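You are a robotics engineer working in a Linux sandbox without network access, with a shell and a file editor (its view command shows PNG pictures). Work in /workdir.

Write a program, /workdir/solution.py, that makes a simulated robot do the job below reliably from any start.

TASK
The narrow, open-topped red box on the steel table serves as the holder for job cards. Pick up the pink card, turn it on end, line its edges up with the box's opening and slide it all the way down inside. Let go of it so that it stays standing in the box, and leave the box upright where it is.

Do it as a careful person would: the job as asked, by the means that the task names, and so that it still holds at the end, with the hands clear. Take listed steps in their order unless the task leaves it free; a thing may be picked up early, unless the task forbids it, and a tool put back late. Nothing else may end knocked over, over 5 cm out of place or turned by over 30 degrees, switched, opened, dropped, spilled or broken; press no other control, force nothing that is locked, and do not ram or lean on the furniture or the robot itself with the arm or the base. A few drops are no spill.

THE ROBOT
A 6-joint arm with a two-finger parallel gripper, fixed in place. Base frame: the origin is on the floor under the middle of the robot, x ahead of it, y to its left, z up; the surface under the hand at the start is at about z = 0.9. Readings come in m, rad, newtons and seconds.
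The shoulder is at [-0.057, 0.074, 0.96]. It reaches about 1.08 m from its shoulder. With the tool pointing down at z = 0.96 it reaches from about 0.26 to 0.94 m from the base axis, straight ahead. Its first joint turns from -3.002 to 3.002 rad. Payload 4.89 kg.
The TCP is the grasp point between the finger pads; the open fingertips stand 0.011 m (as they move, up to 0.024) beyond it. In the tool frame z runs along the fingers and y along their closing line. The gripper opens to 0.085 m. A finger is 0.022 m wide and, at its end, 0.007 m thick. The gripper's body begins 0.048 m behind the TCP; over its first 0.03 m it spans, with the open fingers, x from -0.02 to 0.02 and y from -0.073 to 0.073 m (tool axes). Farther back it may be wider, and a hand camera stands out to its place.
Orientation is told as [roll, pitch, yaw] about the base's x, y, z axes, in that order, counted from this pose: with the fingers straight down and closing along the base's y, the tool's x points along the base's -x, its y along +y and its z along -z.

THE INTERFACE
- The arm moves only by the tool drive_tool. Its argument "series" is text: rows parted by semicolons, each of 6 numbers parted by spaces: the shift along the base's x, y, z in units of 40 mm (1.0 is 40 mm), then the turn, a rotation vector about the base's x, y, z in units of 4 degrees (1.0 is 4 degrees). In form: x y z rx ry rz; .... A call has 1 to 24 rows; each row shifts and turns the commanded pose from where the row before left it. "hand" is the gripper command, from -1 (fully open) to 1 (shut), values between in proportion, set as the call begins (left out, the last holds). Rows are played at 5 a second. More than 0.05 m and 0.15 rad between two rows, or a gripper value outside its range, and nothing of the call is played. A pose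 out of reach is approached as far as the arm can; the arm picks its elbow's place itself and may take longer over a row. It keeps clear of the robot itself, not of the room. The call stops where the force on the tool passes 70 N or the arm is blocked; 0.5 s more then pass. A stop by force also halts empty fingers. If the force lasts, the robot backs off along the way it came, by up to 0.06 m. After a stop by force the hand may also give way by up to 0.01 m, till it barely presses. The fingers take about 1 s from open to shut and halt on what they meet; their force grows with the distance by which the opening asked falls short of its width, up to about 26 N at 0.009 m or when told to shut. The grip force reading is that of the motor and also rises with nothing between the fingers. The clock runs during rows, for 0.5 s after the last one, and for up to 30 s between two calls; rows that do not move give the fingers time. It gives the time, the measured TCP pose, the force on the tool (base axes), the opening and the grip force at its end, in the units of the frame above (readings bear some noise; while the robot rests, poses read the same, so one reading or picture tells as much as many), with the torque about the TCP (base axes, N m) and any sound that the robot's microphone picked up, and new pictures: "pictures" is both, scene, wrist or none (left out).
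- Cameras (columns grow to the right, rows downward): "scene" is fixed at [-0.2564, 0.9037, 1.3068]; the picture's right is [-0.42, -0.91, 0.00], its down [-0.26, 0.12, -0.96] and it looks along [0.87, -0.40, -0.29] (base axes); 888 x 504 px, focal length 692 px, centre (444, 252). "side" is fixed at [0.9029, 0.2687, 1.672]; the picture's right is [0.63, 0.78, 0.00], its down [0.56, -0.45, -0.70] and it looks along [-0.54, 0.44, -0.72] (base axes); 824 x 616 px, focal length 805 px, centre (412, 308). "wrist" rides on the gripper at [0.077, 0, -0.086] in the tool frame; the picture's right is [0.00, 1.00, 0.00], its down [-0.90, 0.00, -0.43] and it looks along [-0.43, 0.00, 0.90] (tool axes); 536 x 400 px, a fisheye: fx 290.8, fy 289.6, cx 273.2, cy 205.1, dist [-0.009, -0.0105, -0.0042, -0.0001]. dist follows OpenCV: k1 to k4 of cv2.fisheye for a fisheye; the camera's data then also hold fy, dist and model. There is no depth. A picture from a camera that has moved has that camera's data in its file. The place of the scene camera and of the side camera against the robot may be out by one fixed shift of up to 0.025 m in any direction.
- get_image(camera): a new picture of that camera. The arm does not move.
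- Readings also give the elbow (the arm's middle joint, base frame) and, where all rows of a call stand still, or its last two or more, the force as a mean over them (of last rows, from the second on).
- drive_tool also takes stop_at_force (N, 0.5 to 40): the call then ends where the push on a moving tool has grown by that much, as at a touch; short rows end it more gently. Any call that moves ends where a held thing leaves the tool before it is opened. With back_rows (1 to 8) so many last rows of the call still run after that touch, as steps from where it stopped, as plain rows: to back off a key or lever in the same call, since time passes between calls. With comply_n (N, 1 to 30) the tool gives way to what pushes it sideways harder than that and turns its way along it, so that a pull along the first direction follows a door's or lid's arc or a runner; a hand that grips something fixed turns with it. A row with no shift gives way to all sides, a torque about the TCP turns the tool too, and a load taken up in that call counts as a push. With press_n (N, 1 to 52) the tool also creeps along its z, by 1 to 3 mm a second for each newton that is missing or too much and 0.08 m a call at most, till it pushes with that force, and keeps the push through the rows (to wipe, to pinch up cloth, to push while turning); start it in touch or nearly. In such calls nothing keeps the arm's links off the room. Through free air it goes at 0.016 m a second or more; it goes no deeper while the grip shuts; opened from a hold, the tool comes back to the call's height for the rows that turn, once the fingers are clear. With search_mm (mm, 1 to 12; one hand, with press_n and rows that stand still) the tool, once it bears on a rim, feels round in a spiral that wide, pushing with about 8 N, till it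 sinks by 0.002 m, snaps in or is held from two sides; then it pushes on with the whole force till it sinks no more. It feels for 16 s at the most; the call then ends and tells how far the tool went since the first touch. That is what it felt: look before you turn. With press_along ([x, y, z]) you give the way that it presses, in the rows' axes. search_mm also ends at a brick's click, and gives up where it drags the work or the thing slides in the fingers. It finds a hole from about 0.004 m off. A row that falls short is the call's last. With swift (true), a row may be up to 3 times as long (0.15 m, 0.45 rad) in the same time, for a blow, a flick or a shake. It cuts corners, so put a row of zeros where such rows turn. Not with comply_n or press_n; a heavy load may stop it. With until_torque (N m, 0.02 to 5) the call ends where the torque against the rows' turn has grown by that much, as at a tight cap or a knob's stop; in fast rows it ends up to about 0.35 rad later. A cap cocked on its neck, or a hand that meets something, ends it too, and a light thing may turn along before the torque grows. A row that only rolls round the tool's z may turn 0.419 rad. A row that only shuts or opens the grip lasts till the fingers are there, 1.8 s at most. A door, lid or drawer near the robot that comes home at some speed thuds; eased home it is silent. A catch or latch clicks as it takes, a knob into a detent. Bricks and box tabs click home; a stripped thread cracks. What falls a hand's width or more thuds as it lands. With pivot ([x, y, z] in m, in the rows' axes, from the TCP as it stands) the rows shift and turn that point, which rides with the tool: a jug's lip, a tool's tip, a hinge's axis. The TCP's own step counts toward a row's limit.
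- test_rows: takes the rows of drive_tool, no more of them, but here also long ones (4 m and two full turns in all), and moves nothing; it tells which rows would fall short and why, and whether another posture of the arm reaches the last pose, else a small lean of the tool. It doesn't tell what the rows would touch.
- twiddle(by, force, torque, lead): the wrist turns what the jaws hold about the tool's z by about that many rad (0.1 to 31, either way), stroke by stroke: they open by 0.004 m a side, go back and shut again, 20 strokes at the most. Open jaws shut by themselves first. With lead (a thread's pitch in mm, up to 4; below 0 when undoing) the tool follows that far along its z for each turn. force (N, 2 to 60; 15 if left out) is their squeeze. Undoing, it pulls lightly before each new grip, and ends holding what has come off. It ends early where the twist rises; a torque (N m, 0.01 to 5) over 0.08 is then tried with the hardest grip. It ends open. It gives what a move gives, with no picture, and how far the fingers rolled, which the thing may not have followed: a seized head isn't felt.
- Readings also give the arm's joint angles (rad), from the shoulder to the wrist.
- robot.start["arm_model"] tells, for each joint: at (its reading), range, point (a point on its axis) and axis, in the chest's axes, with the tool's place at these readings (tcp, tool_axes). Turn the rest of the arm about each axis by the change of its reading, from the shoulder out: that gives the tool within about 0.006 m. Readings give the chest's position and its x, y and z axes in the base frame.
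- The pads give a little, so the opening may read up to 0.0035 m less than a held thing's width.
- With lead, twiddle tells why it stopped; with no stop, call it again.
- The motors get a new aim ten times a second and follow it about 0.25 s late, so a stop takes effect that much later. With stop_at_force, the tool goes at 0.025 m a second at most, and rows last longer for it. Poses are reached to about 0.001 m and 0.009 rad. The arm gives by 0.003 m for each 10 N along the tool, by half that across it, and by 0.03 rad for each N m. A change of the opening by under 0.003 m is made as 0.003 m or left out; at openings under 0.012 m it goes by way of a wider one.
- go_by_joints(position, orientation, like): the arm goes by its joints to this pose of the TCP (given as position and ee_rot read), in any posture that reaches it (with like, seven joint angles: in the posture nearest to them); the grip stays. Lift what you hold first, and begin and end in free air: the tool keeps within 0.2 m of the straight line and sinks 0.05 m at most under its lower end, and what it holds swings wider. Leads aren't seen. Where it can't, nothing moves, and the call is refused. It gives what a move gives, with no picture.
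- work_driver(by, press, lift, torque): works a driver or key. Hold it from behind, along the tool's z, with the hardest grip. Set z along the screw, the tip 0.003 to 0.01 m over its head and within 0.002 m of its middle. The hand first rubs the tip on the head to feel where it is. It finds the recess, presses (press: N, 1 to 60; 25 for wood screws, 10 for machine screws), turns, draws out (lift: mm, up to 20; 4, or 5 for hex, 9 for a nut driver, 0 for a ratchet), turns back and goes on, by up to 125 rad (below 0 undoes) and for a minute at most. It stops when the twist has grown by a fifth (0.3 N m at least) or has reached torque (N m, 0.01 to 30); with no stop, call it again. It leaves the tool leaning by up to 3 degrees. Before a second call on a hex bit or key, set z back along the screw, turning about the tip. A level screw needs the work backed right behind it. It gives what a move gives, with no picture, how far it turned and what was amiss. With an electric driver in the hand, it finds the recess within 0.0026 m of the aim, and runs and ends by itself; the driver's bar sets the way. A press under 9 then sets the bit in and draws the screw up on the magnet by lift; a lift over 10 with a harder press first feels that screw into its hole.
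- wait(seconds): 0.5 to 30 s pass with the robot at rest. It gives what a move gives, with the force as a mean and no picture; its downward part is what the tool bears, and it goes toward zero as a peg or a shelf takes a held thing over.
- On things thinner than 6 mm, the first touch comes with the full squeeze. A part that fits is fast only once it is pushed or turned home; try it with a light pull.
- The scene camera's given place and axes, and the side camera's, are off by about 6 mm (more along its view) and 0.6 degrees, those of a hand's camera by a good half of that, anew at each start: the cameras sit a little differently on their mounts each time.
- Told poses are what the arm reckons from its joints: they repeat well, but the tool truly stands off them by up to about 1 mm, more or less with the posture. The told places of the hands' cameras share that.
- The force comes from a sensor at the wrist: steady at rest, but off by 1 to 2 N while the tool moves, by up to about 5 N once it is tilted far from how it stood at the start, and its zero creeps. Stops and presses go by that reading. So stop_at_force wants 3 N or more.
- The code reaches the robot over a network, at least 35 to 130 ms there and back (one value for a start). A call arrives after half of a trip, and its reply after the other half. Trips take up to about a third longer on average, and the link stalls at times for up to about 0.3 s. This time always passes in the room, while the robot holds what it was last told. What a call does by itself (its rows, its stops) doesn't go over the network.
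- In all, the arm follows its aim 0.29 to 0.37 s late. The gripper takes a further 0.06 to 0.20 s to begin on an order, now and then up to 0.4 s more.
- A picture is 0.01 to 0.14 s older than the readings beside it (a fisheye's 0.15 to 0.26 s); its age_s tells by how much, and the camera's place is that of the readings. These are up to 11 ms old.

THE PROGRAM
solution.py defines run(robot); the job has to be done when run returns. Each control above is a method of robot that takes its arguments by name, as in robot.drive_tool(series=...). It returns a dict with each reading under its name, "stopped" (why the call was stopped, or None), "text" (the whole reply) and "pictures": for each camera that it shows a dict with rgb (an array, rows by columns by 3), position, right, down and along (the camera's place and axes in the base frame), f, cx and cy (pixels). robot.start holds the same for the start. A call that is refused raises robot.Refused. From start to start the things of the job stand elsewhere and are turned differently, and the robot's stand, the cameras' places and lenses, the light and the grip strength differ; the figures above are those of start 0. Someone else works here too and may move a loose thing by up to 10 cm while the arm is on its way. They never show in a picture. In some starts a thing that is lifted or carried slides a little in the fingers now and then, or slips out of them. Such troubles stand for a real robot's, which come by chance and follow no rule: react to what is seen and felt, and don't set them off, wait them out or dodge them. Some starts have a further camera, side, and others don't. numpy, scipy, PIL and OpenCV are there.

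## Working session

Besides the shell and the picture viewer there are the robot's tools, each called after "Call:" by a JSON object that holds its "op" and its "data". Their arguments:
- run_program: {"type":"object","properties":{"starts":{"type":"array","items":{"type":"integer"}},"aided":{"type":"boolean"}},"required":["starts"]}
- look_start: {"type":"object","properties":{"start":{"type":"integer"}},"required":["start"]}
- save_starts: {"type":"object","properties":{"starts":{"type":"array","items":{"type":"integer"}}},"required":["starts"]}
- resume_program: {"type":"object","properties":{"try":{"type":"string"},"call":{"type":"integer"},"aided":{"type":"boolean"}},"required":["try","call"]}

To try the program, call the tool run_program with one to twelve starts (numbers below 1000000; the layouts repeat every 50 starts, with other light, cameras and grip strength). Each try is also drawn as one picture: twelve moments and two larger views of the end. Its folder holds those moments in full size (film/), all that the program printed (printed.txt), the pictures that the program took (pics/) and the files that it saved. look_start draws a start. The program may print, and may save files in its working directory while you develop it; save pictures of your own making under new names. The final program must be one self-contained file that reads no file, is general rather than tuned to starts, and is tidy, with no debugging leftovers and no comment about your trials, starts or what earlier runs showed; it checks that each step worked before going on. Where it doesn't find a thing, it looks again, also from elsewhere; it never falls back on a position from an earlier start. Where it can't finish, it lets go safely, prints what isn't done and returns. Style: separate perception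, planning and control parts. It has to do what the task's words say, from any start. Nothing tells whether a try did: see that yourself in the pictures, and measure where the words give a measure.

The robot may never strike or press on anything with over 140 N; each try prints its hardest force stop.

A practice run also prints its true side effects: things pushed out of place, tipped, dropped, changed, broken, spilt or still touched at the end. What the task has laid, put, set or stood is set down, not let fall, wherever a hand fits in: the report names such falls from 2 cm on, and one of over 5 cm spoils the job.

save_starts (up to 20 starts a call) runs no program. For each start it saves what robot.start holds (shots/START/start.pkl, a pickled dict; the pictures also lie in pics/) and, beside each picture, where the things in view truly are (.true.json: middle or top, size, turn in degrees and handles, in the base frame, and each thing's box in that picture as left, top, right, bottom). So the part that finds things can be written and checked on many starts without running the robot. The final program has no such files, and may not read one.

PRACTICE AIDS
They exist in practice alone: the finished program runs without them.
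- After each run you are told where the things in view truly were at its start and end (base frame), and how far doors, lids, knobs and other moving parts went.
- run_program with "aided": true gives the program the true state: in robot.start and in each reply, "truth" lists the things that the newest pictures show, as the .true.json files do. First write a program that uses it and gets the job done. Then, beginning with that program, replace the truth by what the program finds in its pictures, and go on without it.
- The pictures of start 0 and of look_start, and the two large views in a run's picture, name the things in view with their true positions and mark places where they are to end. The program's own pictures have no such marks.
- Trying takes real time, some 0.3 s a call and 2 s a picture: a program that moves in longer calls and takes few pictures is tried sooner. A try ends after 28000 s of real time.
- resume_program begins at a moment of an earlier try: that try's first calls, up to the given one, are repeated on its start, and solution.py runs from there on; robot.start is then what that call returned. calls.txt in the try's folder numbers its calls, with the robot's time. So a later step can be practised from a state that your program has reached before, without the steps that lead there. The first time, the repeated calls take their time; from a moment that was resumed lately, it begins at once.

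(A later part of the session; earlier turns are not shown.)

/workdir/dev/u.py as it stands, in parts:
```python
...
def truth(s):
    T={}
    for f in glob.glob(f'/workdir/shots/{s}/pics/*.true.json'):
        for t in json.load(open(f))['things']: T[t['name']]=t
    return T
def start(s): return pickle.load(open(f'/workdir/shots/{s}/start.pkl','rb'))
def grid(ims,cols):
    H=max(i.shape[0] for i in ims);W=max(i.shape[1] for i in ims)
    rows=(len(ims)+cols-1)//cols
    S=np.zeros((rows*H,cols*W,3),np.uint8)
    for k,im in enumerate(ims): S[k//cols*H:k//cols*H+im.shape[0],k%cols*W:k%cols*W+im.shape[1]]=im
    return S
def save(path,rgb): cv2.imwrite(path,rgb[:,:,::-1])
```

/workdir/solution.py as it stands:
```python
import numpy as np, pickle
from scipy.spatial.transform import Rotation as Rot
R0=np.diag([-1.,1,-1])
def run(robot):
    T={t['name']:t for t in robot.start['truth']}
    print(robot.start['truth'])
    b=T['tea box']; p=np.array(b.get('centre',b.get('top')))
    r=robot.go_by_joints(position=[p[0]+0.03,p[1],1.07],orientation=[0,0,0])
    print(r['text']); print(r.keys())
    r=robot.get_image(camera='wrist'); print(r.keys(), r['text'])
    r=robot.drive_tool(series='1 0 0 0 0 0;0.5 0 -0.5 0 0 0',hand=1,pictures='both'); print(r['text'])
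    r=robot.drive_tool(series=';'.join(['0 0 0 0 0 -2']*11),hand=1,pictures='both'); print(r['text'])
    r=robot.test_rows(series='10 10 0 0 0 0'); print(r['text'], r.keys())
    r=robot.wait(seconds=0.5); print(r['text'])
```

View /tmp/a.png

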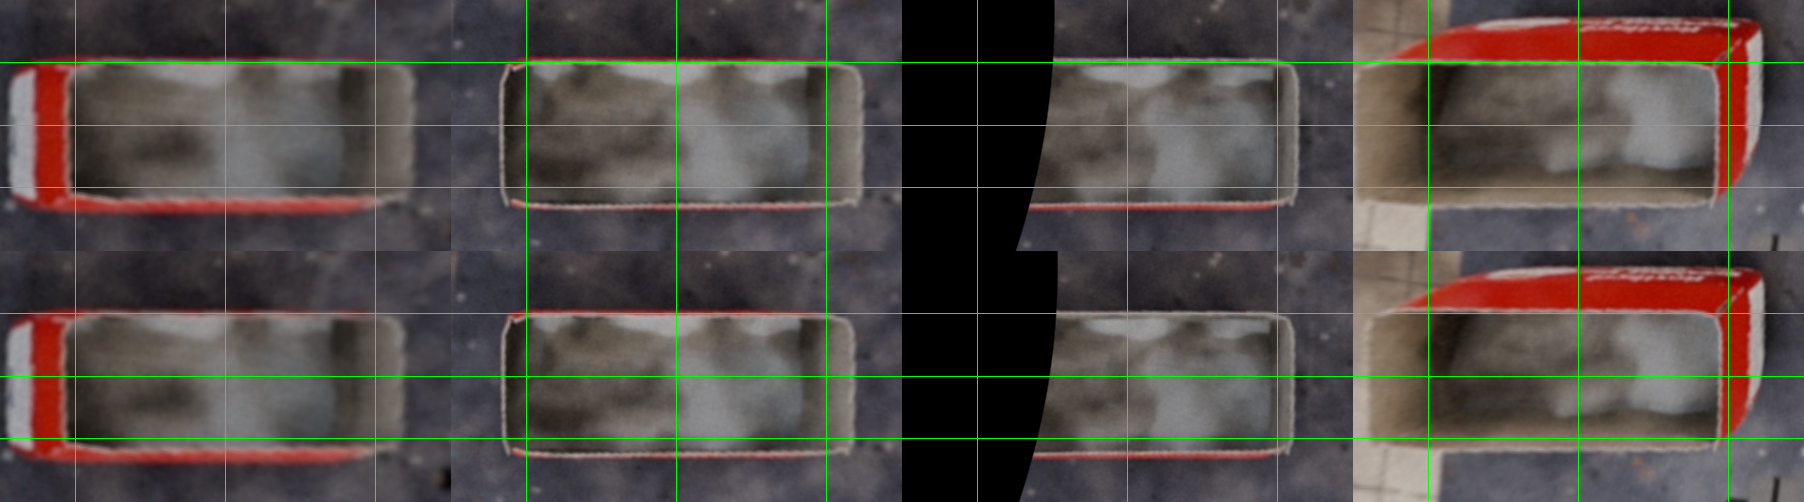

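View /tmp/b.png

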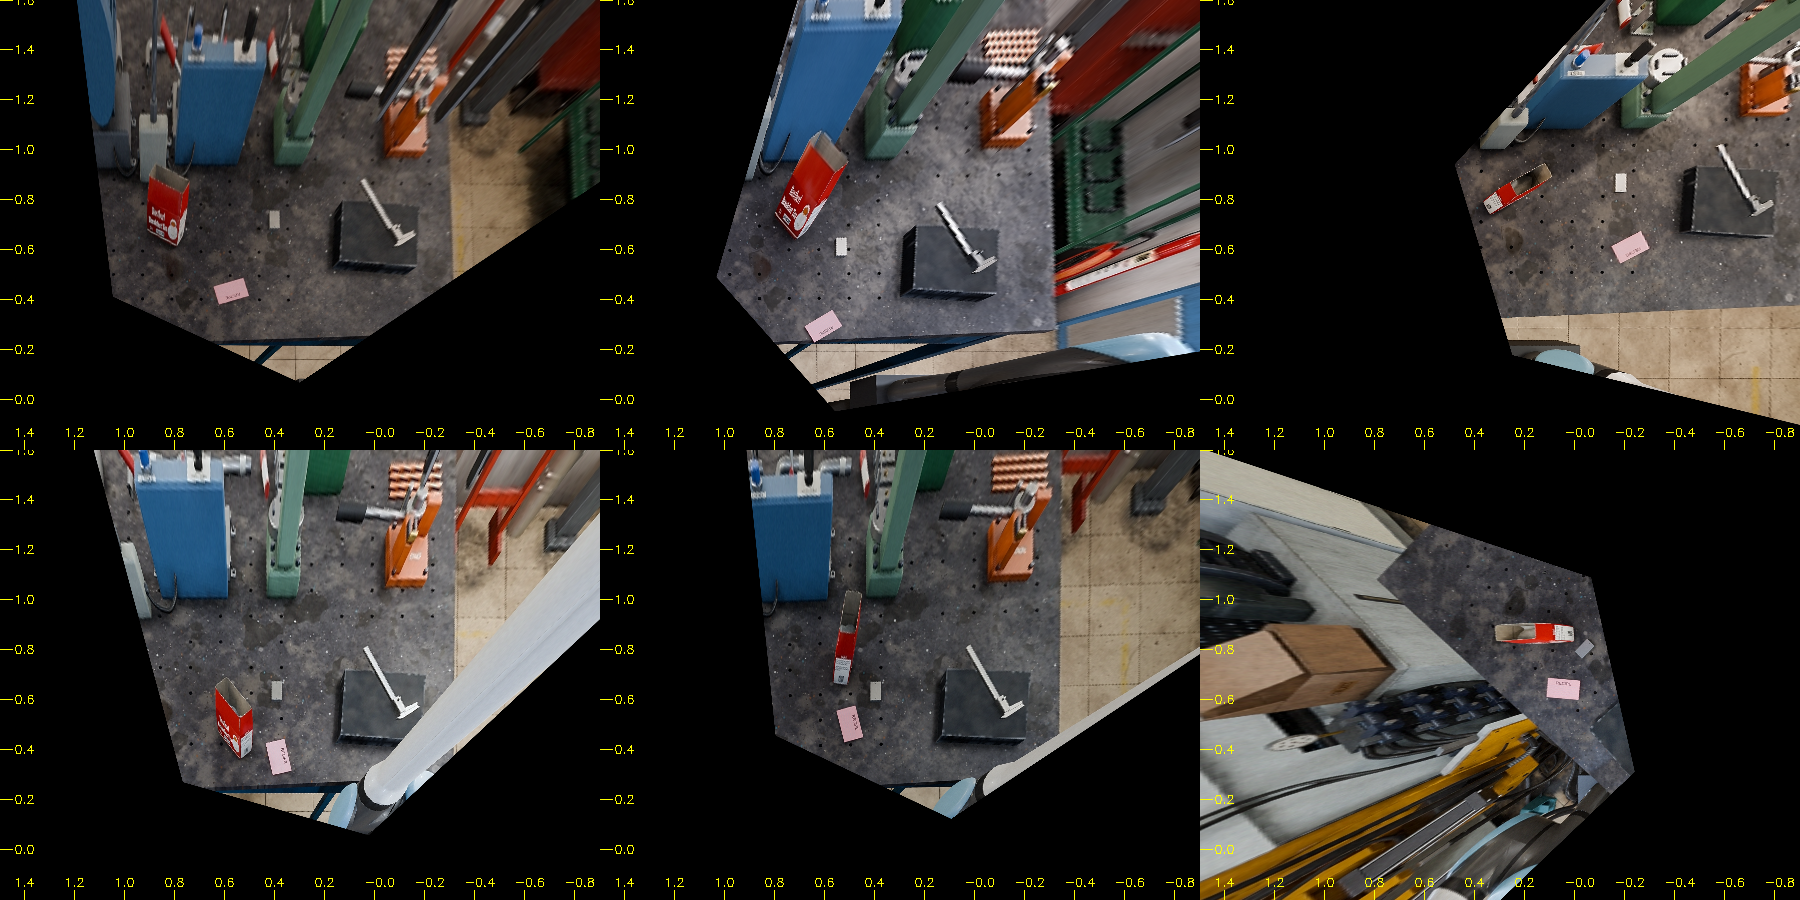

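```bash
cd /workdir; cat > dev/base.py <<'E'
import numpy as np, pickle
from scipy.spatial.transform import Rotation as Rot
np.set_printoptions(precision=4,suppress=True,linewidth=160)
R0=np.diag([-1.,1,-1])
def rz(a): return Rot.from_rotvec([0,0,a]).as_matrix()
class A:
    def __init__(s,robot): s.r=robot; s.upd(robot.start)
    def upd(s,r):
        s.last=r; s.p=np.array(r['position']); s.R=Rot.from_euler('xyz',r['ee_rot']).as_matrix()@R0; return r
    def show(s,tag):
        r=s.last; print(tag,'t',r['time_s'],r['position'],r['ee_rot'],'F',r['ft_force'],r.get('mean force'),'M',r['moment'],'w',r['gripper_width'],r['gripper_force'],r['stopped'],'q',r['joint angles'])
    def card(s,cam='wrist'):
        r=s.r.get_image(camera=cam)
        c=[t for t in r['truth'] if t['name']=='job card']
        print('   card',c); return c[0] if c else None
    def go(s,p,R,like=None):
        kw={} if like is None else {'like':list(map(float,like))}
        return s.upd(s.r.go_by_joints(position=list(map(float,p)),orientation=list(map(float,Rot.from_matrix(R@R0).as_euler('xyz'))),**kw))
    def rows(s,dp,dr,step=0.03,astep=0.1,still=0):
        n=int(max(1,np.ceil(np.linalg.norm(dp)/step),np.ceil(np.linalg.norm(dr)/astep))); n=min(n,24-still)
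        row=' '.join('%.5f'%v for v in np.r_[np.array(dp)/n/0.04,np.degrees(dr)/n/4])
        return ';'.join([row]*n+['0 0 0 0 0 0']*still)
    def rel(s,dp,dr=(0,0,0),step=0.03,astep=0.1,still=0,**kw):
        return s.upd(s.r.drive_tool(series=s.rows(dp,dr,step,astep,still),**kw))
    def to(s,p,R=None,**kw):
        dr=np.zeros(3) if R is None else Rot.from_matrix(R@s.R.T).as_rotvec()
        return s.rel(np.array(p)-s.p,dr,**kw)
E
cat dev/base.py > solution.py; cat >> solution.py <<'E'
def run(robot):
    a=A(robot)
    c=[t for t in robot.start['truth'] if t['name']=='job card'][0]
    yaw=np.radians(c['yaw']); yaw=(yaw+np.pi/2)%np.pi-np.pi/2
    u=np.array([np.cos(yaw),np.sin(yaw),0]); p=np.array(c['centre'])+0.018*u
    a.go([p[0],p[1],1.0],rz(yaw)@R0); a.show('over')
    a.to([p[0],p[1],0.94],rz(yaw)@R0,hand=0.0,still=4); a.show('low'); a.card()
    a.rel([0,0,-0.03],step=0.002,stop_at_force=4); a.show('touch'); print(a.last['text'])
    a.rel([0,0,0],still=4,press_n=8); a.show('press'); print(a.last['text']); a.card()
    a.rel([-0.05,0,0],step=0.01,press_n=8,still=1); a.show('drag'); a.card()
    a.rel([0,0,0],[0,0,-yaw],astep=0.08,press_n=8,still=1); a.show('turn'); a.card()
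    a.rel([0.25+0.0635-0.045+0.018-a.p[0],0,0],step=0.01,still=1); a.show('drag2'); a.card()
    a.rel([0,0,0.01],step=0.003); a.show('up'); 
    a.rel([0.04,0,0.08],still=2); a.show('up'); a.card(); a.card('scene')
E
```

```text
(no output)
```

Call:
{"op": "run_program", "data": {"starts": [0], "aided": true}}

```text
start 0: the program ran to its end; ended at 22 s after 16 calls; force stops 0; side effects: none; picture: runs/004_start0/film.png
truly, at the start (base frame, m): job card middle [0.431, 0.558, 0.901], turned 107.0 degrees; tea box top [0.676, 0.827, 0.903], turned 62.0 degrees
truly, at the end (base frame, m): job card middle [0.275, 0.552, 0.901], turned 146.0 degrees; tea box top [0.676, 0.827, 0.903], turned 62.0 degrees; type plate middle [0.728, 0.38, 0.902], turned 0.0 degrees
e commanded pose now lies on the row's line, as far along as the tool got
press t 8.7 [0.4365, 0.5406, 0.9243] [0.0, -0.002, -1.274] F [-0.6, -0.4, 7.3] [-0.36, -0.25, 6.59] M [-0.09, 0.07, 0.0] w 0.0429 0.5 None q [0.757, 0.471, 0.0, 1.553, 2.025, 1.573, 2.033]
time_s: 8.7
position: [0.4365, 0.5406, 0.9243]
ee_rot: [0.0, -0.002, -1.274]
ft_force: [-0.6, -0.4, 7.3]
mean force: [-0.36, -0.25, 6.59]
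moment: [-0.09, 0.07, 0.0]
gripper_width: 0.0429
gripper_force: 0.5
joint angles: [0.757, 0.471, 0.0, 1.553, 2.025, 1.573, 2.033]
elbow: [0.1949, 0.1379, 1.3389]
joints allow a turn about the tool's z of: [0.873, -5.061]
chest position: [-0.0, -0.0001, 0.9601]
chest axes: [[1.0, 0.0, 0.0001], [0.0, 1.0, 0.0001], [-0.0001, -0.0001, 1.0]]
   card [{'name': 'job card', 'centre': [0.431, 0.558, 0.901], 'size': [0.127, 0.076, 0.002], 'yaw': 107.0, 'tilt': 0, 'foot_top_z': [0.9, 0.902]}]
drag t 10.8 [0.3873, 0.541, 0.9241] [0.007, -0.002, -1.276] F [2.7, -0.1, 7.1] None M [0.04, -0.02, -0.02] w 0.0432 1.0 None q [0.815, 0.414, 0.0, 1.646, 2.063, 1.574, 2.091]
   card [{'name': 'job card', 'centre': [0.387, 0.559, 0.901], 'size': [0.127, 0.076, 0.002], 'yaw': 107.0, 'tilt': 0, 'foot_top_z': [0.9, 0.902]}]
turn t 15.0 [0.3866, 0.5404, 0.9242] [0.001, -0.002, -0.002] F [0.3, 1.3, 8.1] None M [-0.03, 0.06, -0.09] w 0.0432 0.6 None q [0.813, 0.412, 0.0, 1.646, 2.059, 1.571, 0.815]
   card [{'name': 'job card', 'centre': [0.376, 0.552, 0.901], 'size': [0.127, 0.076, 0.002], 'yaw': 146.0, 'tilt': 0, 'foot_top_z': [0.9, 0.902]}]
drag2 t 18.3 [0.2871, 0.5405, 0.9243] [0.0, -0.004, 0.002] F [3.7, 0.3, 8.2] None M [-0.02, 0.13, 0.01] w 0.0429 0.9 None q [0.944, 0.316, 0.0, 1.785, 2.103, 1.574, 0.942]
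   card [{'name': 'job card', 'centre': [0.276, 0.552, 0.901], 'size': [0.127, 0.076, 0.002], 'yaw': 146.0, 'tilt': 0, 'foot_top_z': [0.9, 0.902]}]
up t 20.0 [0.286, 0.5405, 0.93] [-0.002, 0.0, 0.003] F [-0.1, 0.0, -0.4] None M [0.02, -0.02, 0.0] w 0.0429 0.1 None q [0.944, 0.309, 0.0, 1.775, 2.084, 1.573, 0.942]
up t 21.8 [0.3257, 0.5403, 1.0107] [-0.002, 0.0, 0.002] F [0.1, 0.4, -0.8] [0.03, 0.02, -0.46] M [-0.06, 0.02, 0.0] w 0.0429 0.1 None q [0.89, 0.269, 0.0, 1.604, 1.873, 1.573, 0.887]
   card [{'name': 'job card', 'centre': [0.275, 0.552, 0.901], 'size': [0.127, 0.076, 0.002], 'yaw': 146.0, 'tilt': 0, 'foot_top_z': [0.9, 0.902]}]
   card [{'name': 'job card', 'centre': [0.275, 0.552, 0.901], 'size': [0.127, 0.076, 0.002], 'yaw': 146.0, 'tilt': 0, 'foot_top_z': [0.9, 0.902]}]
```

```bash
cd /workdir; head -30 runs/004_start0/printed.txt; cat > dev/show.py <<'E'
import sys,glob,cv2,numpy as np
sys.path.insert(0,'/workdir/dev')
from u import *
d,cam=sys.argv[1],sys.argv[2]; sc=float(sys.argv[3]) if len(sys.argv)>3 else 1; cols=int(sys.argv[4]) if len(sys.argv)>4 else 3
f=sorted(glob.glob(f'/workdir/runs/{d}*/pics/*{cam}.png'))
if len(sys.argv)>5: f=eval('f['+sys.argv[5]+']')
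ims=[]
for x in f:
    im=cv2.resize(cv2.imread(x)[:,:,::-1],None,fx=sc,fy=sc,interpolation=cv2.INTER_AREA if sc<1 else cv2.INTER_CUBIC).copy()
    cv2.putText(im,x.split('/')[-3][:3]+':'+x.split('/')[-1][:3],(30,20),0,0.6,(255,255,0),2); ims.append(im)
save('/tmp/a.png',grid(ims,cols))
E
python3 dev/show.py 004 wrist 1 3 1:
```

```text
over t 2.1 [0.4365, 0.5411, 0.9998] [0.002, -0.002, -1.276] F [-0.1, 0.1, 0.2] None M [0.0, -0.01, 0.02] w 0.0853 0.1 None q [0.759, 0.408, 0.0, 1.443, 1.852, 1.573, 2.035]
low t 4.1 [0.4361, 0.5405, 0.9404] [0.0, -0.002, -1.276] F [0.1, 0.2, -0.1] [0.19, 0.27, -0.18] M [-0.02, 0.02, 0.01] w 0.0424 0.1 None q [0.759, 0.456, 0.0, 1.534, 1.988, 1.573, 2.033]
   card [{'name': 'job card', 'centre': [0.431, 0.558, 0.901], 'size': [0.127, 0.076, 0.002], 'yaw': 107.0, 'tilt': 0, 'foot_top_z': [0.9, 0.902]}]
touch t 6.9 [0.4364, 0.5406, 0.9245] [0.0, -0.002, -1.276] F [0.4, 0.5, 1.4] None M [-0.03, 0.05, 0.0] w 0.0424 0.1 stopped in row 11: the force on the tool changed by as much as was asked; the commanded pose now lies on the row's line, as far along as the tool got q [0.759, 0.471, 0.0, 1.553, 2.025, 1.573, 2.033]
time_s: 6.9
position: [0.4364, 0.5406, 0.9245]
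ee_rot: [0.0, -0.002, -1.276]
ft_force: [0.4, 0.5, 1.4]
moment: [-0.03, 0.05, 0.0]
gripper_width: 0.0424
gripper_force: 0.1
joint angles: [0.759, 0.471, 0.0, 1.553, 2.025, 1.573, 2.033]
elbow: [0.1949, 0.1379, 1.3389]
joints allow a turn about the tool's z of: [0.873, -5.061]
chest position: [0.0001, 0.0, 0.9601]
chest axes: [[1.0, 0.0, 0.0], [0.0, 1.0, 0.0], [0.0, 0.0, 1.0]]
stopped in row 11: the force on the tool changed by as much as was asked; the commanded pose now lies on the row's line, as far along as the tool got
press t 8.7 [0.4365, 0.5406, 0.9243] [0.0, -0.002, -1.274] F [-0.6, -0.4, 7.3] [-0.36, -0.25, 6.59] M [-0.09, 0.07, 0.0] w 0.0429 0.5 None q [0.757, 0.471, 0.0, 1.553, 2.025, 1.573, 2.033]
time_s: 8.7
position: [0.4365, 0.5406, 0.9243]
ee_rot: [0.0, -0.002, -1.274]
ft_force: [-0.6, -0.4, 7.3]
mean force: [-0.36, -0.25, 6.59]
moment: [-0.09, 0.07, 0.0]
gripper_width: 0.0429
gripper_force: 0.5
joint angles: [0.757, 0.471, 0.0, 1.553, 2.025, 1.573, 2.033]
elbow: [0.1949, 0.1379, 1.3389]
joints allow a turn about the tool's z of: [0.873, -5.061]
chest position: [-0.0, -0.0001, 0.9601]
```

View /tmp/a.png

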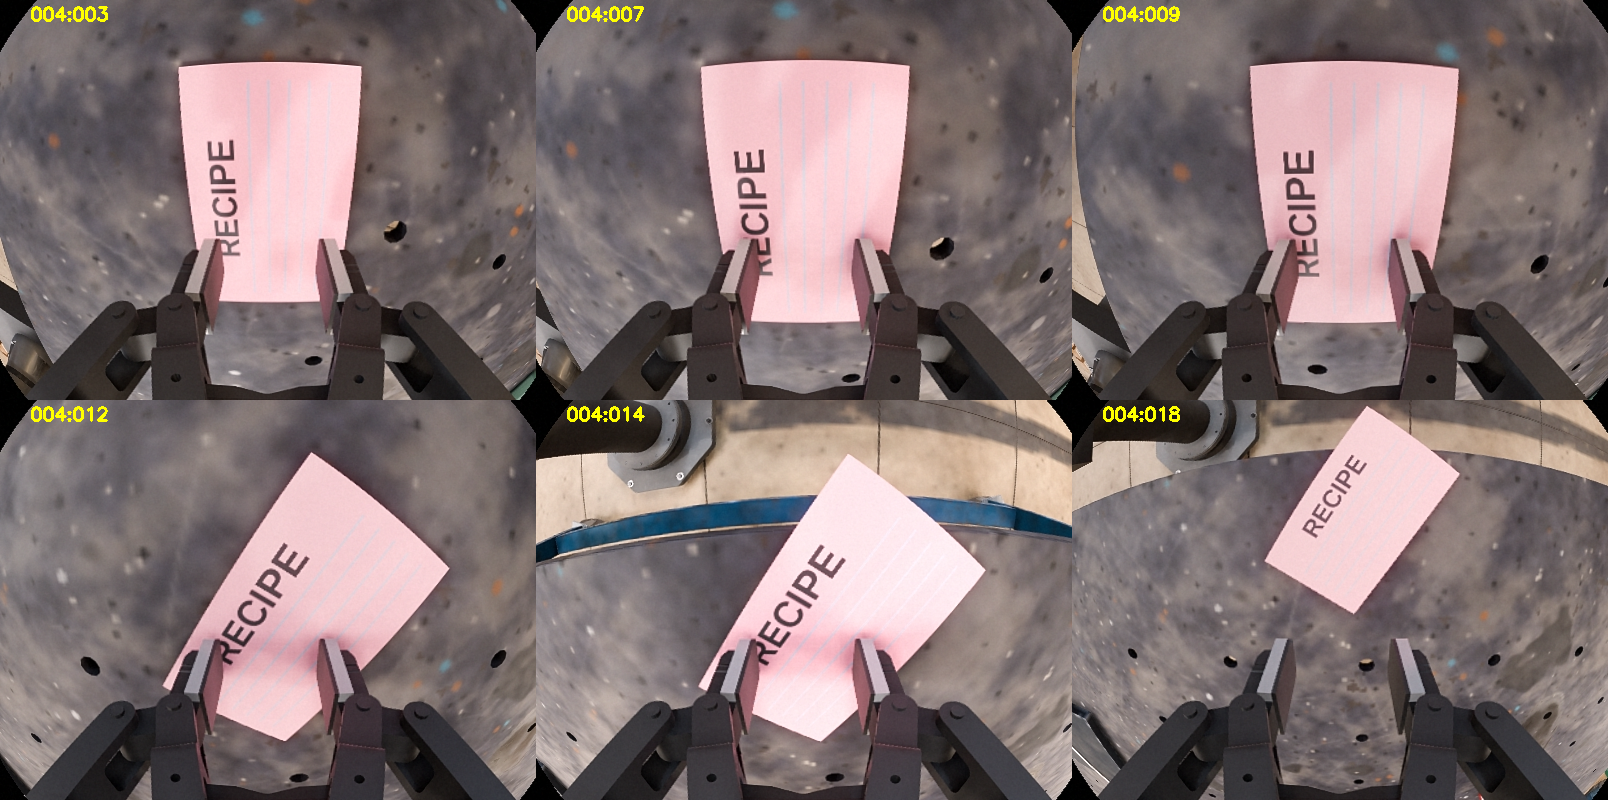

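```bash
cd /workdir; cat dev/base.py > solution.py; cat >> solution.py <<'E'
def run(robot):
    a=A(robot)
    def card():
        c=[t for t in robot.test_rows(series='0 0 0 0 0 0')['truth'] if t['name']=='job card']
        r=robot.get_image(camera='wrist'); c=[t for t in r['truth'] if t['name']=='job card'][0]
        return np.array(c['centre']),np.radians(c['yaw'])
    c=[t for t in robot.start['truth'] if t['name']=='job card'][0]
    p,y=np.array(c['centre']),np.radians(c['yaw'])
    a.go([p[0],p[1],1.0],R0)
    sgn=1
    for hand,off,F,tr,ast in [(-1,np.pi/2,8,0,0.08),(-1,np.pi/2,4,0,0.08),(-1,np.pi/2,15,0,0.08),(-0.3,0,8,0,0.08),(-0.3,0,8,0.08,0.08),(-0.3,0,15,0,0.08),(-0.3,0,8,0,0.035),(-0.3,0,4,0,0.08)]:
        ty=(y+off+np.pi/2)%np.pi-np.pi/2
        a.to([p[0],p[1],0.935],rz(ty)@R0,hand=hand,still=4)
        a.rel([0,0,-0.03],step=0.002,stop_at_force=4)
        a.rel([0,0,0],still=4,press_n=F); a.show('press')
        a.rel([0,tr,0],[0,0,sgn*0.7],astep=ast,press_n=F,still=1); a.show('turn')
        p2,y2=card(); print('RESULT',hand,off,F,tr,ast,'turn',np.degrees((y2-y+np.pi)%(2*np.pi)-np.pi),'of',sgn*40,'shift',p2-p)
        a.rel([0,-tr-0.0,0],step=0.01,press_n=F,still=1) if tr else None
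        p,y=card() if tr else (p2,y2)
        a.rel([0,0,0.02],step=0.005); sgn=-sgn
E
```

```text
(no output)
```

Call:
{"op": "run_program", "data": {"starts": [0], "aided": true}}

```text
start 0: the program ran to its end; ended at 98 s after 60 calls; force stops 1, the hardest at 70 N; side effects: none; picture: runs/005_start0/film.png
truly, at the start (base frame, m): job card middle [0.431, 0.558, 0.901], turned 107.0 degrees; tea box top [0.676, 0.827, 0.903], turned 62.0 degrees
truly, at the end (base frame, m): job card middle [0.432, 0.572, 0.901], turned 141.0 degrees; tea box top [0.676, 0.827, 0.903], turned 62.0 degrees; type plate middle [0.728, 0.38, 0.902], turned 0.0 degrees; tea box middle [0.676, 0.827, 0.939], turned 62.0 degrees
0, 1.522, 2.04, 1.573, 0.476]
turn t 35.2 [0.433, 0.5628, 0.9128] [-0.002, -0.003, 1.004] F [-0.6, 0.7, 16.1] None M [0.06, 0.09, -0.21] w 0.0855 0.6 None q [0.785, 0.518, 0.0, 1.515, 2.037, 1.571, -0.218]
RESULT -1 1.5707963267948966 15 0 0.08 turn 40.00000000000001 of 40 shift [0.001 0.001 0.   ]
press t 46.0 [0.4324, 0.5618, 0.922] [0.002, 0.002, -0.559] F [-0.6, -0.2, 8.5] [-0.35, -0.18, 7.4] M [-0.15, 0.08, 0.02] w 0.0559 1.2 None q [0.785, 0.506, 0.0, 1.506, 2.014, 1.569, 1.342]
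turn t 48.7 [0.4323, 0.5618, 0.9219] [0.009, 0.002, -1.253] F [0.4, 0.3, 7.2] None M [-0.11, 0.01, 0.13] w 0.0564 1.8 None q [0.787, 0.504, 0.0, 1.513, 2.025, 1.573, 2.039]
RESULT -0.3 0 8 0 0.08 turn -26.00000000000001 of -40 shift [0.    0.004 0.   ]
press t 56.9 [0.4335, 0.5661, 0.922] [0.002, -0.005, -1.011] F [-0.1, -0.3, 8.4] [0.2, -0.12, 6.88] M [-0.1, 0.18, 0.0] w 0.0559 1.1 None q [0.791, 0.517, 0.0, 1.491, 2.007, 1.576, 1.801]
turn t 59.7 [0.434, 0.6457, 0.922] [0.0, -0.009, -0.311] F [0.1, -2.6, 7.4] None M [-0.01, 0.09, 0.0] w 0.0559 1.5 None q [0.867, 0.67, 0.0, 1.237, 1.911, 1.578, 1.18]
RESULT -0.3 0 8 0.08 0.08 turn 39.000000000000014 of 40 shift [0.001 0.076 0.   ]
press t 70.3 [0.4355, 0.5695, 0.9216] [0.0, -0.005, -0.328] F [-1.3, -0.9, 14.9] [-1.26, -0.7, 12.95] M [-0.16, 0.13, 0.01] w 0.0572 4.2 None q [0.792, 0.525, 0.0, 1.478, 2.004, 1.576, 1.119]
turn t 73.1 [0.4356, 0.5695, 0.9212] [0.011, -0.003, -1.023] F [1.3, -0.7, 16.1] None M [0.04, 0.04, 0.21] w 0.0577 4.7 None q [0.792, 0.524, 0.0, 1.485, 2.016, 1.576, 1.815]
RESULT -0.3 0 15 0 0.08 turn -39.000000000000014 of -40 shift [-0.001  0.001  0.   ]
press t 80.7 [0.4347, 0.57, 0.922] [0.0, 0.0, -1.016] F [-0.2, -0.3, 8.2] [-0.06, 0.3, 7.13] M [-0.07, 0.03, 0.01] w 0.0559 1.3 None q [0.792, 0.525, 0.0, 1.478, 2.004, 1.571, 1.808]
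turn t 85.7 [0.4346, 0.5704, 0.9219] [0.0, -0.004, -0.316] F [-0.1, 0.2, 8.6] None M [-0.02, 0.03, -0.11] w 0.0559 1.2 None q [0.794, 0.525, 0.0, 1.477, 2.004, 1.574, 1.108]
RESULT -0.3 0 8 0 0.035 turn 36.0 of 40 shift [ 0.001 -0.001  0.   ]
press t 93.5 [0.4351, 0.5693, 0.9223] [0.0, 0.005, -0.379] F [-0.3, -0.3, 3.1] [-0.27, -0.27, 3.11] M [0.01, -0.05, 0.0] w 0.0551 0.5 None q [0.789, 0.524, 0.0, 1.478, 2.0, 1.567, 1.168]
turn t 96.2 [0.4349, 0.5693, 0.9222] [0.0, 0.0, -1.077] F [0.1, -0.2, 3.3] None M [0.04, -0.01, 0.06] w 0.0556 0.4 None q [0.791, 0.524, 0.0, 1.478, 2.002, 1.571, 1.868]
RESULT -0.3 0 4 0 0.08 turn -16.999999999999986 of -40 shift [-0.003  0.003  0.   ]
```

```bash
cd /workdir; cut -c1-170 runs/005*/printed.txt
```

```text
press t 8.9 [0.4304, 0.5581, 0.9132] [0.002, -0.003, 0.298] F [-0.5, -0.4, 7.2] [-0.54, -0.2, 6.35] M [-0.11, 0.06, 0.01] w 0.0855 0.8 None q [0.784, 0.506, 0.0, 1.534, 2
turn t 11.6 [0.4306, 0.5586, 0.9135] [0.002, 0.0, 0.951] F [0.6, 0.0, 0.7] None M [-0.02, 0.03, 0.01] w 0.0853 0.1 stopped in row 10: the force on the tool passed its lim
RESULT -1 1.5707963267948966 8 0 0.08 turn 29.00000000000003 of 40 shift [0.    0.002 0.   ]
press t 20.5 [0.4306, 0.56, 0.913] [0.0, -0.001, 0.801] F [0.2, -0.3, 4.2] [0.25, -0.37, 3.86] M [-0.02, 0.11, 0.02] w 0.0853 0.4 None q [0.785, 0.51, 0.0, 1.527, 2.039, 
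turn t 23.3 [0.4312, 0.5596, 0.913] [0.0, -0.001, 0.102] F [0.2, 0.7, 5.2] None M [-0.01, 0.02, 0.06] w 0.0855 0.4 None q [0.784, 0.51, 0.0, 1.525, 2.039, 1.571, 0.682]
RESULT -1 1.5707963267948966 4 0 0.08 turn -28.000000000000014 of -40 shift [0.001 0.001 0.   ]
press t 32.4 [0.432, 0.5614, 0.9129] [0.0, -0.006, 0.31] F [-1.9, -1.8, 15.3] [-1.66, -1.59, 12.48] M [-0.07, 0.02, 0.01] w 0.0855 0.5 None q [0.785, 0.515, 0.0, 1.522, 2
turn t 35.2 [0.433, 0.5628, 0.9128] [-0.002, -0.003, 1.004] F [-0.6, 0.7, 16.1] None M [0.06, 0.09, -0.21] w 0.0855 0.6 None q [0.785, 0.518, 0.0, 1.515, 2.037, 1.571, -0
RESULT -1 1.5707963267948966 15 0 0.08 turn 40.00000000000001 of 40 shift [0.001 0.001 0.   ]
press t 46.0 [0.4324, 0.5618, 0.922] [0.002, 0.002, -0.559] F [-0.6, -0.2, 8.5] [-0.35, -0.18, 7.4] M [-0.15, 0.08, 0.02] w 0.0559 1.2 None q [0.785, 0.506, 0.0, 1.506, 2
turn t 48.7 [0.4323, 0.5618, 0.9219] [0.009, 0.002, -1.253] F [0.4, 0.3, 7.2] None M [-0.11, 0.01, 0.13] w 0.0564 1.8 None q [0.787, 0.504, 0.0, 1.513, 2.025, 1.573, 2.03
RESULT -0.3 0 8 0 0.08 turn -26.00000000000001 of -40 shift [0.    0.004 0.   ]
press t 56.9 [0.4335, 0.5661, 0.922] [0.002, -0.005, -1.011] F [-0.1, -0.3, 8.4] [0.2, -0.12, 6.88] M [-0.1, 0.18, 0.0] w 0.0559 1.1 None q [0.791, 0.517, 0.0, 1.491, 2.0
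turn t 59.7 [0.434, 0.6457, 0.922] [0.0, -0.009, -0.311] F [0.1, -2.6, 7.4] None M [-0.01, 0.09, 0.0] w 0.0559 1.5 None q [0.867, 0.67, 0.0, 1.237, 1.911, 1.578, 1.18]
RESULT -0.3 0 8 0.08 0.08 turn 39.000000000000014 of 40 shift [0.001 0.076 0.   ]
press t 70.3 [0.4355, 0.5695, 0.9216] [0.0, -0.005, -0.328] F [-1.3, -0.9, 14.9] [-1.26, -0.7, 12.95] M [-0.16, 0.13, 0.01] w 0.0572 4.2 None q [0.792, 0.525, 0.0, 1.478,
turn t 73.1 [0.4356, 0.5695, 0.9212] [0.011, -0.003, -1.023] F [1.3, -0.7, 16.1] None M [0.04, 0.04, 0.21] w 0.0577 4.7 None q [0.792, 0.524, 0.0, 1.485, 2.016, 1.576, 1.
RESULT -0.3 0 15 0 0.08 turn -39.000000000000014 of -40 shift [-0.001  0.001  0.   ]
press t 80.7 [0.4347, 0.57, 0.922] [0.0, 0.0, -1.016] F [-0.2, -0.3, 8.2] [-0.06, 0.3, 7.13] M [-0.07, 0.03, 0.01] w 0.0559 1.3 None q [0.792, 0.525, 0.0, 1.478, 2.004, 1
turn t 85.7 [0.4346, 0.5704, 0.9219] [0.0, -0.004, -0.316] F [-0.1, 0.2, 8.6] None M [-0.02, 0.03, -0.11] w 0.0559 1.2 None q [0.794, 0.525, 0.0, 1.477, 2.004, 1.574, 1.1
RESULT -0.3 0 8 0 0.035 turn 36.0 of 40 shift [ 0.001 -0.001  0.   ]
press t 93.5 [0.4351, 0.5693, 0.9223] [0.0, 0.005, -0.379] F [-0.3, -0.3, 3.1] [-0.27, -0.27, 3.11] M [0.01, -0.05, 0.0] w 0.0551 0.5 None q [0.789, 0.524, 0.0, 1.478, 2.
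turn t 96.2 [0.4349, 0.5693, 0.9222] [0.0, 0.0, -1.077] F [0.1, -0.2, 3.3] None M [0.04, -0.01, 0.06] w 0.0556 0.4 None q [0.791, 0.524, 0.0, 1.478, 2.002, 1.571, 1.868]
RESULT -0.3 0 4 0 0.08 turn -16.999999999999986 of -40 shift [-0.003  0.003  0.   ]
```

```bash
cd /workdir; cat > dev/kin.py <<'E'
import numpy as np
from scipy.spatial.transform import Rotation as Rot
UP=np.array([0,0,1.])
LIM=np.array([[-2.96706, 2.96706], [-1.65806, 1.95477], [0.03491, 2.86234], [-1.15192, 4.76475], [-2.96706, 2.96706], [-3.05433, 3.05433]])
B=np.array([0.06,0,0.96]); L1,L2,D4,D5,D6=0.425,0.392,0.134,0.1,0.242
def ik(p,R,flip=1):
    w=p-D6*R[:,2]-B; r=np.hypot(w[0],w[1])
    if r<=D4: return None
    q1=np.arctan2(w[1],w[0])-np.arcsin(D4/r)
    er=np.array([np.cos(q1),np.sin(q1),0]); el=np.array([-er[1],er[0],0])
    z=R[:,2]; q5=flip*np.arccos(np.clip(z@el,-1,1)); s=np.sin(q5)
    if abs(s)<1e-6: return None
    pit=np.arctan2(-z@er/s,-z[2]/s); d=np.cos(pit)*er-np.sin(pit)*UP
    q6=np.arctan2(np.cross(-d,R[:,0])@z,-d@R[:,0])
    a,b=(w-D5*d)@er,(w-D5*d)[2]
    c=(a*a+b*b-L1**2-L2**2)/(2*L1*L2)
    if abs(c)>1: return None
    q3=np.arccos(c); q2=np.arctan2(a,b)-np.arctan2(L2*np.sin(q3),L1+L2*c)
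    q4=(q2+q3-pit-LIM[3,0])%(2*np.pi)+LIM[3,0]
    return np.array([q1,q2,q3,q4,q5,q6])
E
cat > /tmp/r.py <<'E'
import sys; sys.path.insert(0,'/workdir/dev')
from u import *; from kin import *
print(ik(np.array([0.229, 0.5174, 1.1775]),np.diag([-1.,1,-1])))
for s in range(30):
    T=truth(s)
    if 'tea box' not in T: continue
    b=T['tea box']; c=np.array(b.get('top',b.get('centre'))); c[2]=0.903; y=np.radians(b['yaw'])
    out=[]
    for phi in (0,30,45,55,65,75):
        best=(-1,None)
        for sg in (1,-1):
            u=sg*np.array([np.cos(y),np.sin(y),0]); v=np.cross(UP,u)
            for lean in (-8,8):
                side=np.sign(lean); up=UP*np.cos(np.radians(lean))+v*np.sin(np.radians(lean))
                f=np.radians(phi); z=-up*np.cos(f)+u*np.sin(f); x=up*np.sin(f)+u*np.cos(f)
                R=np.c_[x,np.cross(z,x),z]
                p=c+side*0.01*v+up*0.112-u*0.012*np.sin(f)-0.005*u
                qs=[ik(p+h*UP,R) for h in (0,0.1)]
                if any(q is None for q in qs): continue
                m=min(q[2] for q in qs)
                if m>best[0]: best=(m,qs[0])
        out.append('%5.2f'%best[0])
    print(s,'r=%.3f'%np.hypot(c[0]-.06,c[1]),'off %3.0f'%abs((b['yaw']-np.degrees(np.arctan2(c[1],c[0]-.06))+90)%180-90),out)
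E
python3 /tmp/r.py
```

```text
[1.0063 0.0877 1.3908 1.4785 1.5708 1.0063]
0 r=1.031 off   9 ['-1.00', '-1.00', ' 0.39', ' 0.65', ' 0.78', ' 0.82']
1 r=0.625 off  45 [' 1.48', ' 1.81', ' 1.96', ' 2.04', ' 2.12', ' 2.17']
2 r=1.025 off  42 ['-1.00', '-1.00', ' 0.14', ' 0.43', ' 0.51', ' 0.48']
3 r=0.973 off   9 ['-1.00', ' 0.41', ' 0.85', ' 1.00', ' 1.09', ' 1.12']
4 r=0.829 off  49 [' 0.66', ' 1.18', ' 1.33', ' 1.40', ' 1.43', ' 1.42']
5 r=0.586 off  53 [' 1.60', ' 1.89', ' 2.01', ' 2.07', ' 2.11', ' 2.11']
6 r=0.805 off  37 [' 0.74', ' 1.32', ' 1.49', ' 1.57', ' 1.62', ' 1.62']
7 r=0.864 off  58 [' 0.42', ' 0.97', ' 1.12', ' 1.18', ' 1.21', ' 1.18']
8 r=0.764 off  28 [' 0.91', ' 1.47', ' 1.65', ' 1.74', ' 1.80', ' 1.81']
10 r=0.782 off  83 [' 0.99', ' 1.09', ' 1.13', ' 1.15', ' 1.17', ' 1.18']
11 r=0.655 off  19 [' 1.30', ' 1.78', ' 1.97', ' 2.07', ' 2.14', ' 2.17']
12 r=0.874 off   3 ['-1.00', ' 1.02', ' 1.28', ' 1.40', ' 1.48', ' 1.51']
13 r=0.893 off   1 ['-1.00', ' 0.91', ' 1.20', ' 1.32', ' 1.40', ' 1.44']
14 r=0.810 off  25 [' 0.65', ' 1.31', ' 1.52', ' 1.62', ' 1.69', ' 1.71']
15 r=0.758 off  30 [' 0.95', ' 1.49', ' 1.67', ' 1.75', ' 1.80', ' 1.82']
16 r=0.907 off  41 ['-1.00', ' 0.87', ' 1.10', ' 1.20', ' 1.26', ' 1.26']
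18 r=1.050 off  32 ['-1.00', '-1.00', '-1.00', ' 0.40', ' 0.53', ' 0.53']
19 r=0.976 off  74 ['-1.00', '-1.00', '-1.00', '-1.00', '-1.00', '-1.00']
20 r=0.937 off  83 ['-1.00', '-1.00', '-1.00', '-1.00', '-1.00', '-1.00']
21 r=0.886 off   7 ['-1.00', ' 0.98', ' 1.25', ' 1.37', ' 1.44', ' 1.48']
23 r=0.789 off  89 [' 0.95', ' 0.95', ' 0.94', ' 0.93', ' 0.91', ' 0.83']
24 r=0.799 off   9 [' 0.60', ' 1.34', ' 1.56', ' 1.67', ' 1.74', ' 1.78']
25 r=0.772 off  42 [' 0.94', ' 1.41', ' 1.57', ' 1.64', ' 1.68', ' 1.68']
26 r=0.864 off   8 ['-1.00', ' 1.08', ' 1.33', ' 1.45', ' 1.52', ' 1.55']
27 r=0.819 off  28 [' 0.59', ' 1.28', ' 1.48', ' 1.57', ' 1.62', ' 1.64']
29 r=0.704 off  75 [' 1.29', ' 1.40', ' 1.44', ' 1.45', ' 1.43', ' 1.36']
```

```bash
cd /workdir; cat dev/base.py dev/kin.py > solution.py; cat >> solution.py <<'E'
def q7(q): return [q[0],q[1],0,*q[2:]]
def run(robot):
    a=A(robot)
    def card(cam='wrist'):
        r=robot.get_image(camera=cam); c=[t for t in r['truth'] if t['name']=='job card']
        print('   ',c)
        if c: return np.array(c[0]['centre']),np.radians(c[0]['yaw'])
    def go(p,R):
        q=ik(np.array(p),R); print('q',q); a.go(p,R,q7(q)); a.show('go')
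    c=[t for t in robot.start['truth'] if t['name']=='job card'][0]
    yaw=np.radians(c['yaw']); yaw=(yaw+np.pi/2)%np.pi-np.pi/2
    u=np.array([np.cos(yaw),np.sin(yaw),0]); p=np.array(c['centre'])+0.015*u
    go([p[0],p[1],1.0],rz(yaw)@R0)
    a.to([p[0],p[1],0.935],rz(yaw)@R0,hand=-0.12,still=4)
    a.rel([0,0,-0.03],step=0.002,stop_at_force=4); a.show('touch')
    a.rel([0,0,0],still=5,press_n=15); a.show('press')
    a.rel([-0.11,-0.03,0],[0,0,-yaw],astep=0.06,press_n=15,still=1); a.show('turn'); cp,cy=card()
    a.rel([0.25+0.0635-0.046-cp[0],0,0],step=0.005,press_n=15,still=1); a.show('drag'); card()
    a.rel([0,0,0.012],step=0.003)
    a.rel([0.06,0,0.10],still=3); cp,cy=card()
    cy=(cy+np.pi/2)%np.pi-np.pi/2
    ca=np.array([np.cos(cy),np.sin(cy),0]); cb=np.cross(UP,ca); f=np.radians(50)
    z=ca*np.cos(f)-cb*np.sin(f); x=-ca*np.sin(f)-cb*np.cos(f); R=np.c_[x,np.cross(z,x),z]
    tcp=cp-0.048*ca+0.008*cb+0.0015*UP
    go(tcp-0.05*z+0.14*UP,R); card(); card('scene')
    a.to(tcp-0.05*z,R,hand=0.0,still=2); a.show('pre'); card(); card('scene')
    a.to(tcp,R,step=0.005,stop_at_force=5,still=2); a.show('in'); card()
    a.rel([0,0,0],hand=1,still=8); a.show('shut'); card(); card('side')
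    a.rel([0,0,0.13],step=0.015,still=2); a.show('lift'); card(); card('scene')
    by=np.radians(62); u=np.array([np.cos(by),np.sin(by),0]); v=np.cross(UP,u)
    def pose(h,back):
        l=np.radians(8); up=UP*np.cos(l)+v*np.sin(l)
        z=-up*np.cos(f)+u*np.sin(f); x=up*np.sin(f)+u*np.cos(f)
        return np.array([0.676,0.827,0.903+h])+0.008*v+up*0.1115-u*(0.008+back),np.c_[x,np.cross(z,x),z]
    P,R2=pose(0.11,0.15)
    q0=np.array(a.last['joint angles'])[[0,1,3,4,5,6]]; q1=ik(P,R2)
    go(P,R2); robot.wait(seconds=0.5); card(); card('scene')
    a.to(*pose(0.10,0.005),still=3); a.show('hover'); card(); card('scene')
    a.to(*pose(0.02,0.005),step=0.005,stop_at_force=4); a.show('down')
    a.to(*pose(-0.012,0.005),step=0.002,stop_at_force=4); a.show('down'); card(); card('side')
    a.rel([0,0,0],hand=0.3,still=6); a.show('open'); card()
    a.rel(-0.06*a.R[:,2]+0.03*UP,step=0.008,still=3); a.show('away'); card()
    robot.wait(seconds=10); card('scene'); card('side')
E
```

```text
(no output)
```

Call:
{"op": "run_program", "data": {"starts": [0], "aided": true}}

```text
start 0: the program crashed; ended at 21 s after 12 calls; force stops 0; side effects: none; picture: runs/006_start0/film.png
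truly, at the start (base frame, m): job card middle [0.431, 0.558, 0.901], turned 107.0 degrees; tea box top [0.676, 0.827, 0.903], turned 62.0 degrees
truly, at the end (base frame, m): job card middle [0.266, 0.514, 0.901], turned 179.0 degrees; tea box top [0.676, 0.827, 0.903], turned 62.0 degrees; type plate middle [0.728, 0.38, 0.902], turned 0.0 degrees
] None M [0.01, -0.02, 0.01] w 0.0853 0.1 None q [0.763, 0.412, 0.0, 1.438, 1.85, 1.571, 2.039]
touch t 6.5 [0.4349, 0.5439, 0.924] [0.0, 0.0, -1.274] F [0.1, 0.2, 1.2] None M [-0.03, 0.02, 0.02] w 0.0473 0.0 stopped in row 8: the force on the tool changed by as much as was asked; the commanded pose now lies on the row's line, as far along as the tool got q [0.763, 0.476, 0.0, 1.548, 2.025, 1.571, 2.037]
press t 8.5 [0.4354, 0.544, 0.9233] [-0.001, 0.002, -1.274] F [-1.3, -2.0, 15.0] [-0.75, -1.43, 12.54] M [-0.09, 0.18, 0.0] w 0.0489 3.6 None q [0.761, 0.478, 0.0, 1.546, 2.025, 1.569, 2.037]
turn t 13.9 [0.3269, 0.5136, 0.9229] [0.009, -0.007, -0.001] F [4.1, 1.8, 13.5] None M [0.16, 0.05, -0.1] w 0.0489 2.8 None q [0.859, 0.298, 0.0, 1.815, 2.126, 1.571, 0.86]
    [{'name': 'job card', 'centre': [0.313, 0.515, 0.901], 'size': [0.127, 0.076, 0.002], 'yaw': 179.0, 'tilt': 0, 'foot_top_z': [0.9, 0.902]}]
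drag t 17.0 [0.2822, 0.5135, 0.9229] [0.001, -0.009, 0.0] F [5.3, 0.7, 14.7] None M [-0.07, 0.09, 0.0] w 0.0491 3.2 None q [0.923, 0.26, 0.0, 1.866, 2.133, 1.576, 0.923]
    [{'name': 'job card', 'centre': [0.268, 0.514, 0.901], 'size': [0.127, 0.076, 0.002], 'yaw': 179.0, 'tilt': 0, 'foot_top_z': [0.9, 0.902]}]
    [{'name': 'job card', 'centre': [0.266, 0.514, 0.901], 'size': [0.127, 0.076, 0.002], 'yaw': 179.0, 'tilt': 0, 'foot_top_z': [0.9, 0.903]}]
q [1.4254 0.9694 0.7497 0.1484 2.3969 1.5708]
Traceback (most recent call last):
  File "solution.py", line 72, in run
    go(tcp-0.05*z+0.14*UP,R); card(); card('scene')
    ~~^^^^^^^^^^^^^^^^^^^^^^
  File "solution.py", line 56, in go
    q=ik(np.array(p),R); print('q',q); a.go(p,R,q7(q)); a.show('go')
                                       ~~~~^^^^^^^^^^^
  File "solution.py", line 18, in go
    return s.upd(s.r.go_by_joints(position=list(map(float,p)),orientation=list(map(float,Rot.from_matrix(R@R0).as_euler('xyz'))),**kw))
                 ~~~~~~~~~~~~~~~~^^^^^^^^^^^^^^^^^^^^^^^^^^^^^^^^^^^^^^^^^^^^^^^^^^^^^^^^^^^^^^^^^^^^^^^^^^^^^^^^^^^^^^^^^^^^^^^^^^^^^
Refused: it found no way there; nothing moved
```

```bash
cd /workdir; cut -c1-250 runs/006*/printed.txt | sed "s/'name': 'job card', //; s/'size': \[0.127, 0.076, 0.002\], //" | head -32;  python3 dev/show.py 006 wrist 0.85 4 1:
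```

```text
q [0.7622 0.4114 1.4372 1.8487 1.5708 2.0363]
go t 2.1 [0.4356, 0.5438, 0.9999] [0.0, 0.0, -1.276] F [-0.2, -0.1, 0.4] None M [0.01, -0.02, 0.01] w 0.0853 0.1 None q [0.763, 0.412, 0.0, 1.438, 1.85, 1.571, 2.039]
touch t 6.5 [0.4349, 0.5439, 0.924] [0.0, 0.0, -1.274] F [0.1, 0.2, 1.2] None M [-0.03, 0.02, 0.02] w 0.0473 0.0 stopped in row 8: the force on the tool changed by as much as was asked; the commanded pose now lies on the row's line, as far along as t
press t 8.5 [0.4354, 0.544, 0.9233] [-0.001, 0.002, -1.274] F [-1.3, -2.0, 15.0] [-0.75, -1.43, 12.54] M [-0.09, 0.18, 0.0] w 0.0489 3.6 None q [0.761, 0.478, 0.0, 1.546, 2.025, 1.569, 2.037]
turn t 13.9 [0.3269, 0.5136, 0.9229] [0.009, -0.007, -0.001] F [4.1, 1.8, 13.5] None M [0.16, 0.05, -0.1] w 0.0489 2.8 None q [0.859, 0.298, 0.0, 1.815, 2.126, 1.571, 0.86]
    [{'centre': [0.313, 0.515, 0.901], 'yaw': 179.0, 'tilt': 0, 'foot_top_z': [0.9, 0.902]}]
drag t 17.0 [0.2822, 0.5135, 0.9229] [0.001, -0.009, 0.0] F [5.3, 0.7, 14.7] None M [-0.07, 0.09, 0.0] w 0.0491 3.2 None q [0.923, 0.26, 0.0, 1.866, 2.133, 1.576, 0.923]
    [{'centre': [0.268, 0.514, 0.901], 'yaw': 179.0, 'tilt': 0, 'foot_top_z': [0.9, 0.902]}]
    [{'centre': [0.266, 0.514, 0.901], 'yaw': 179.0, 'tilt': 0, 'foot_top_z': [0.9, 0.903]}]
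q [1.4254 0.9694 0.7497 0.1484 2.3969 1.5708]
Traceback (most recent call last):
  File "solution.py", line 72, in run
    go(tcp-0.05*z+0.14*UP,R); card(); card('scene')
    ~~^^^^^^^^^^^^^^^^^^^^^^
  File "solution.py", line 56, in go
    q=ik(np.array(p),R); print('q',q); a.go(p,R,q7(q)); a.show('go')
                                       ~~~~^^^^^^^^^^^
  File "solution.py", line 18, in go
    return s.upd(s.r.go_by_joints(position=list(map(float,p)),orientation=list(map(float,Rot.from_matrix(R@R0).as_euler('xyz'))),**kw))
                 ~~~~~~~~~~~~~~~~^^^^^^^^^^^^^^^^^^^^^^^^^^^^^^^^^^^^^^^^^^^^^^^^^^^^^^^^^^^^^^^^^^^^^^^^^^^^^^^^^^^^^^^^^^^^^^^^^^^^^
Refused: it found no way there; nothing moved
```

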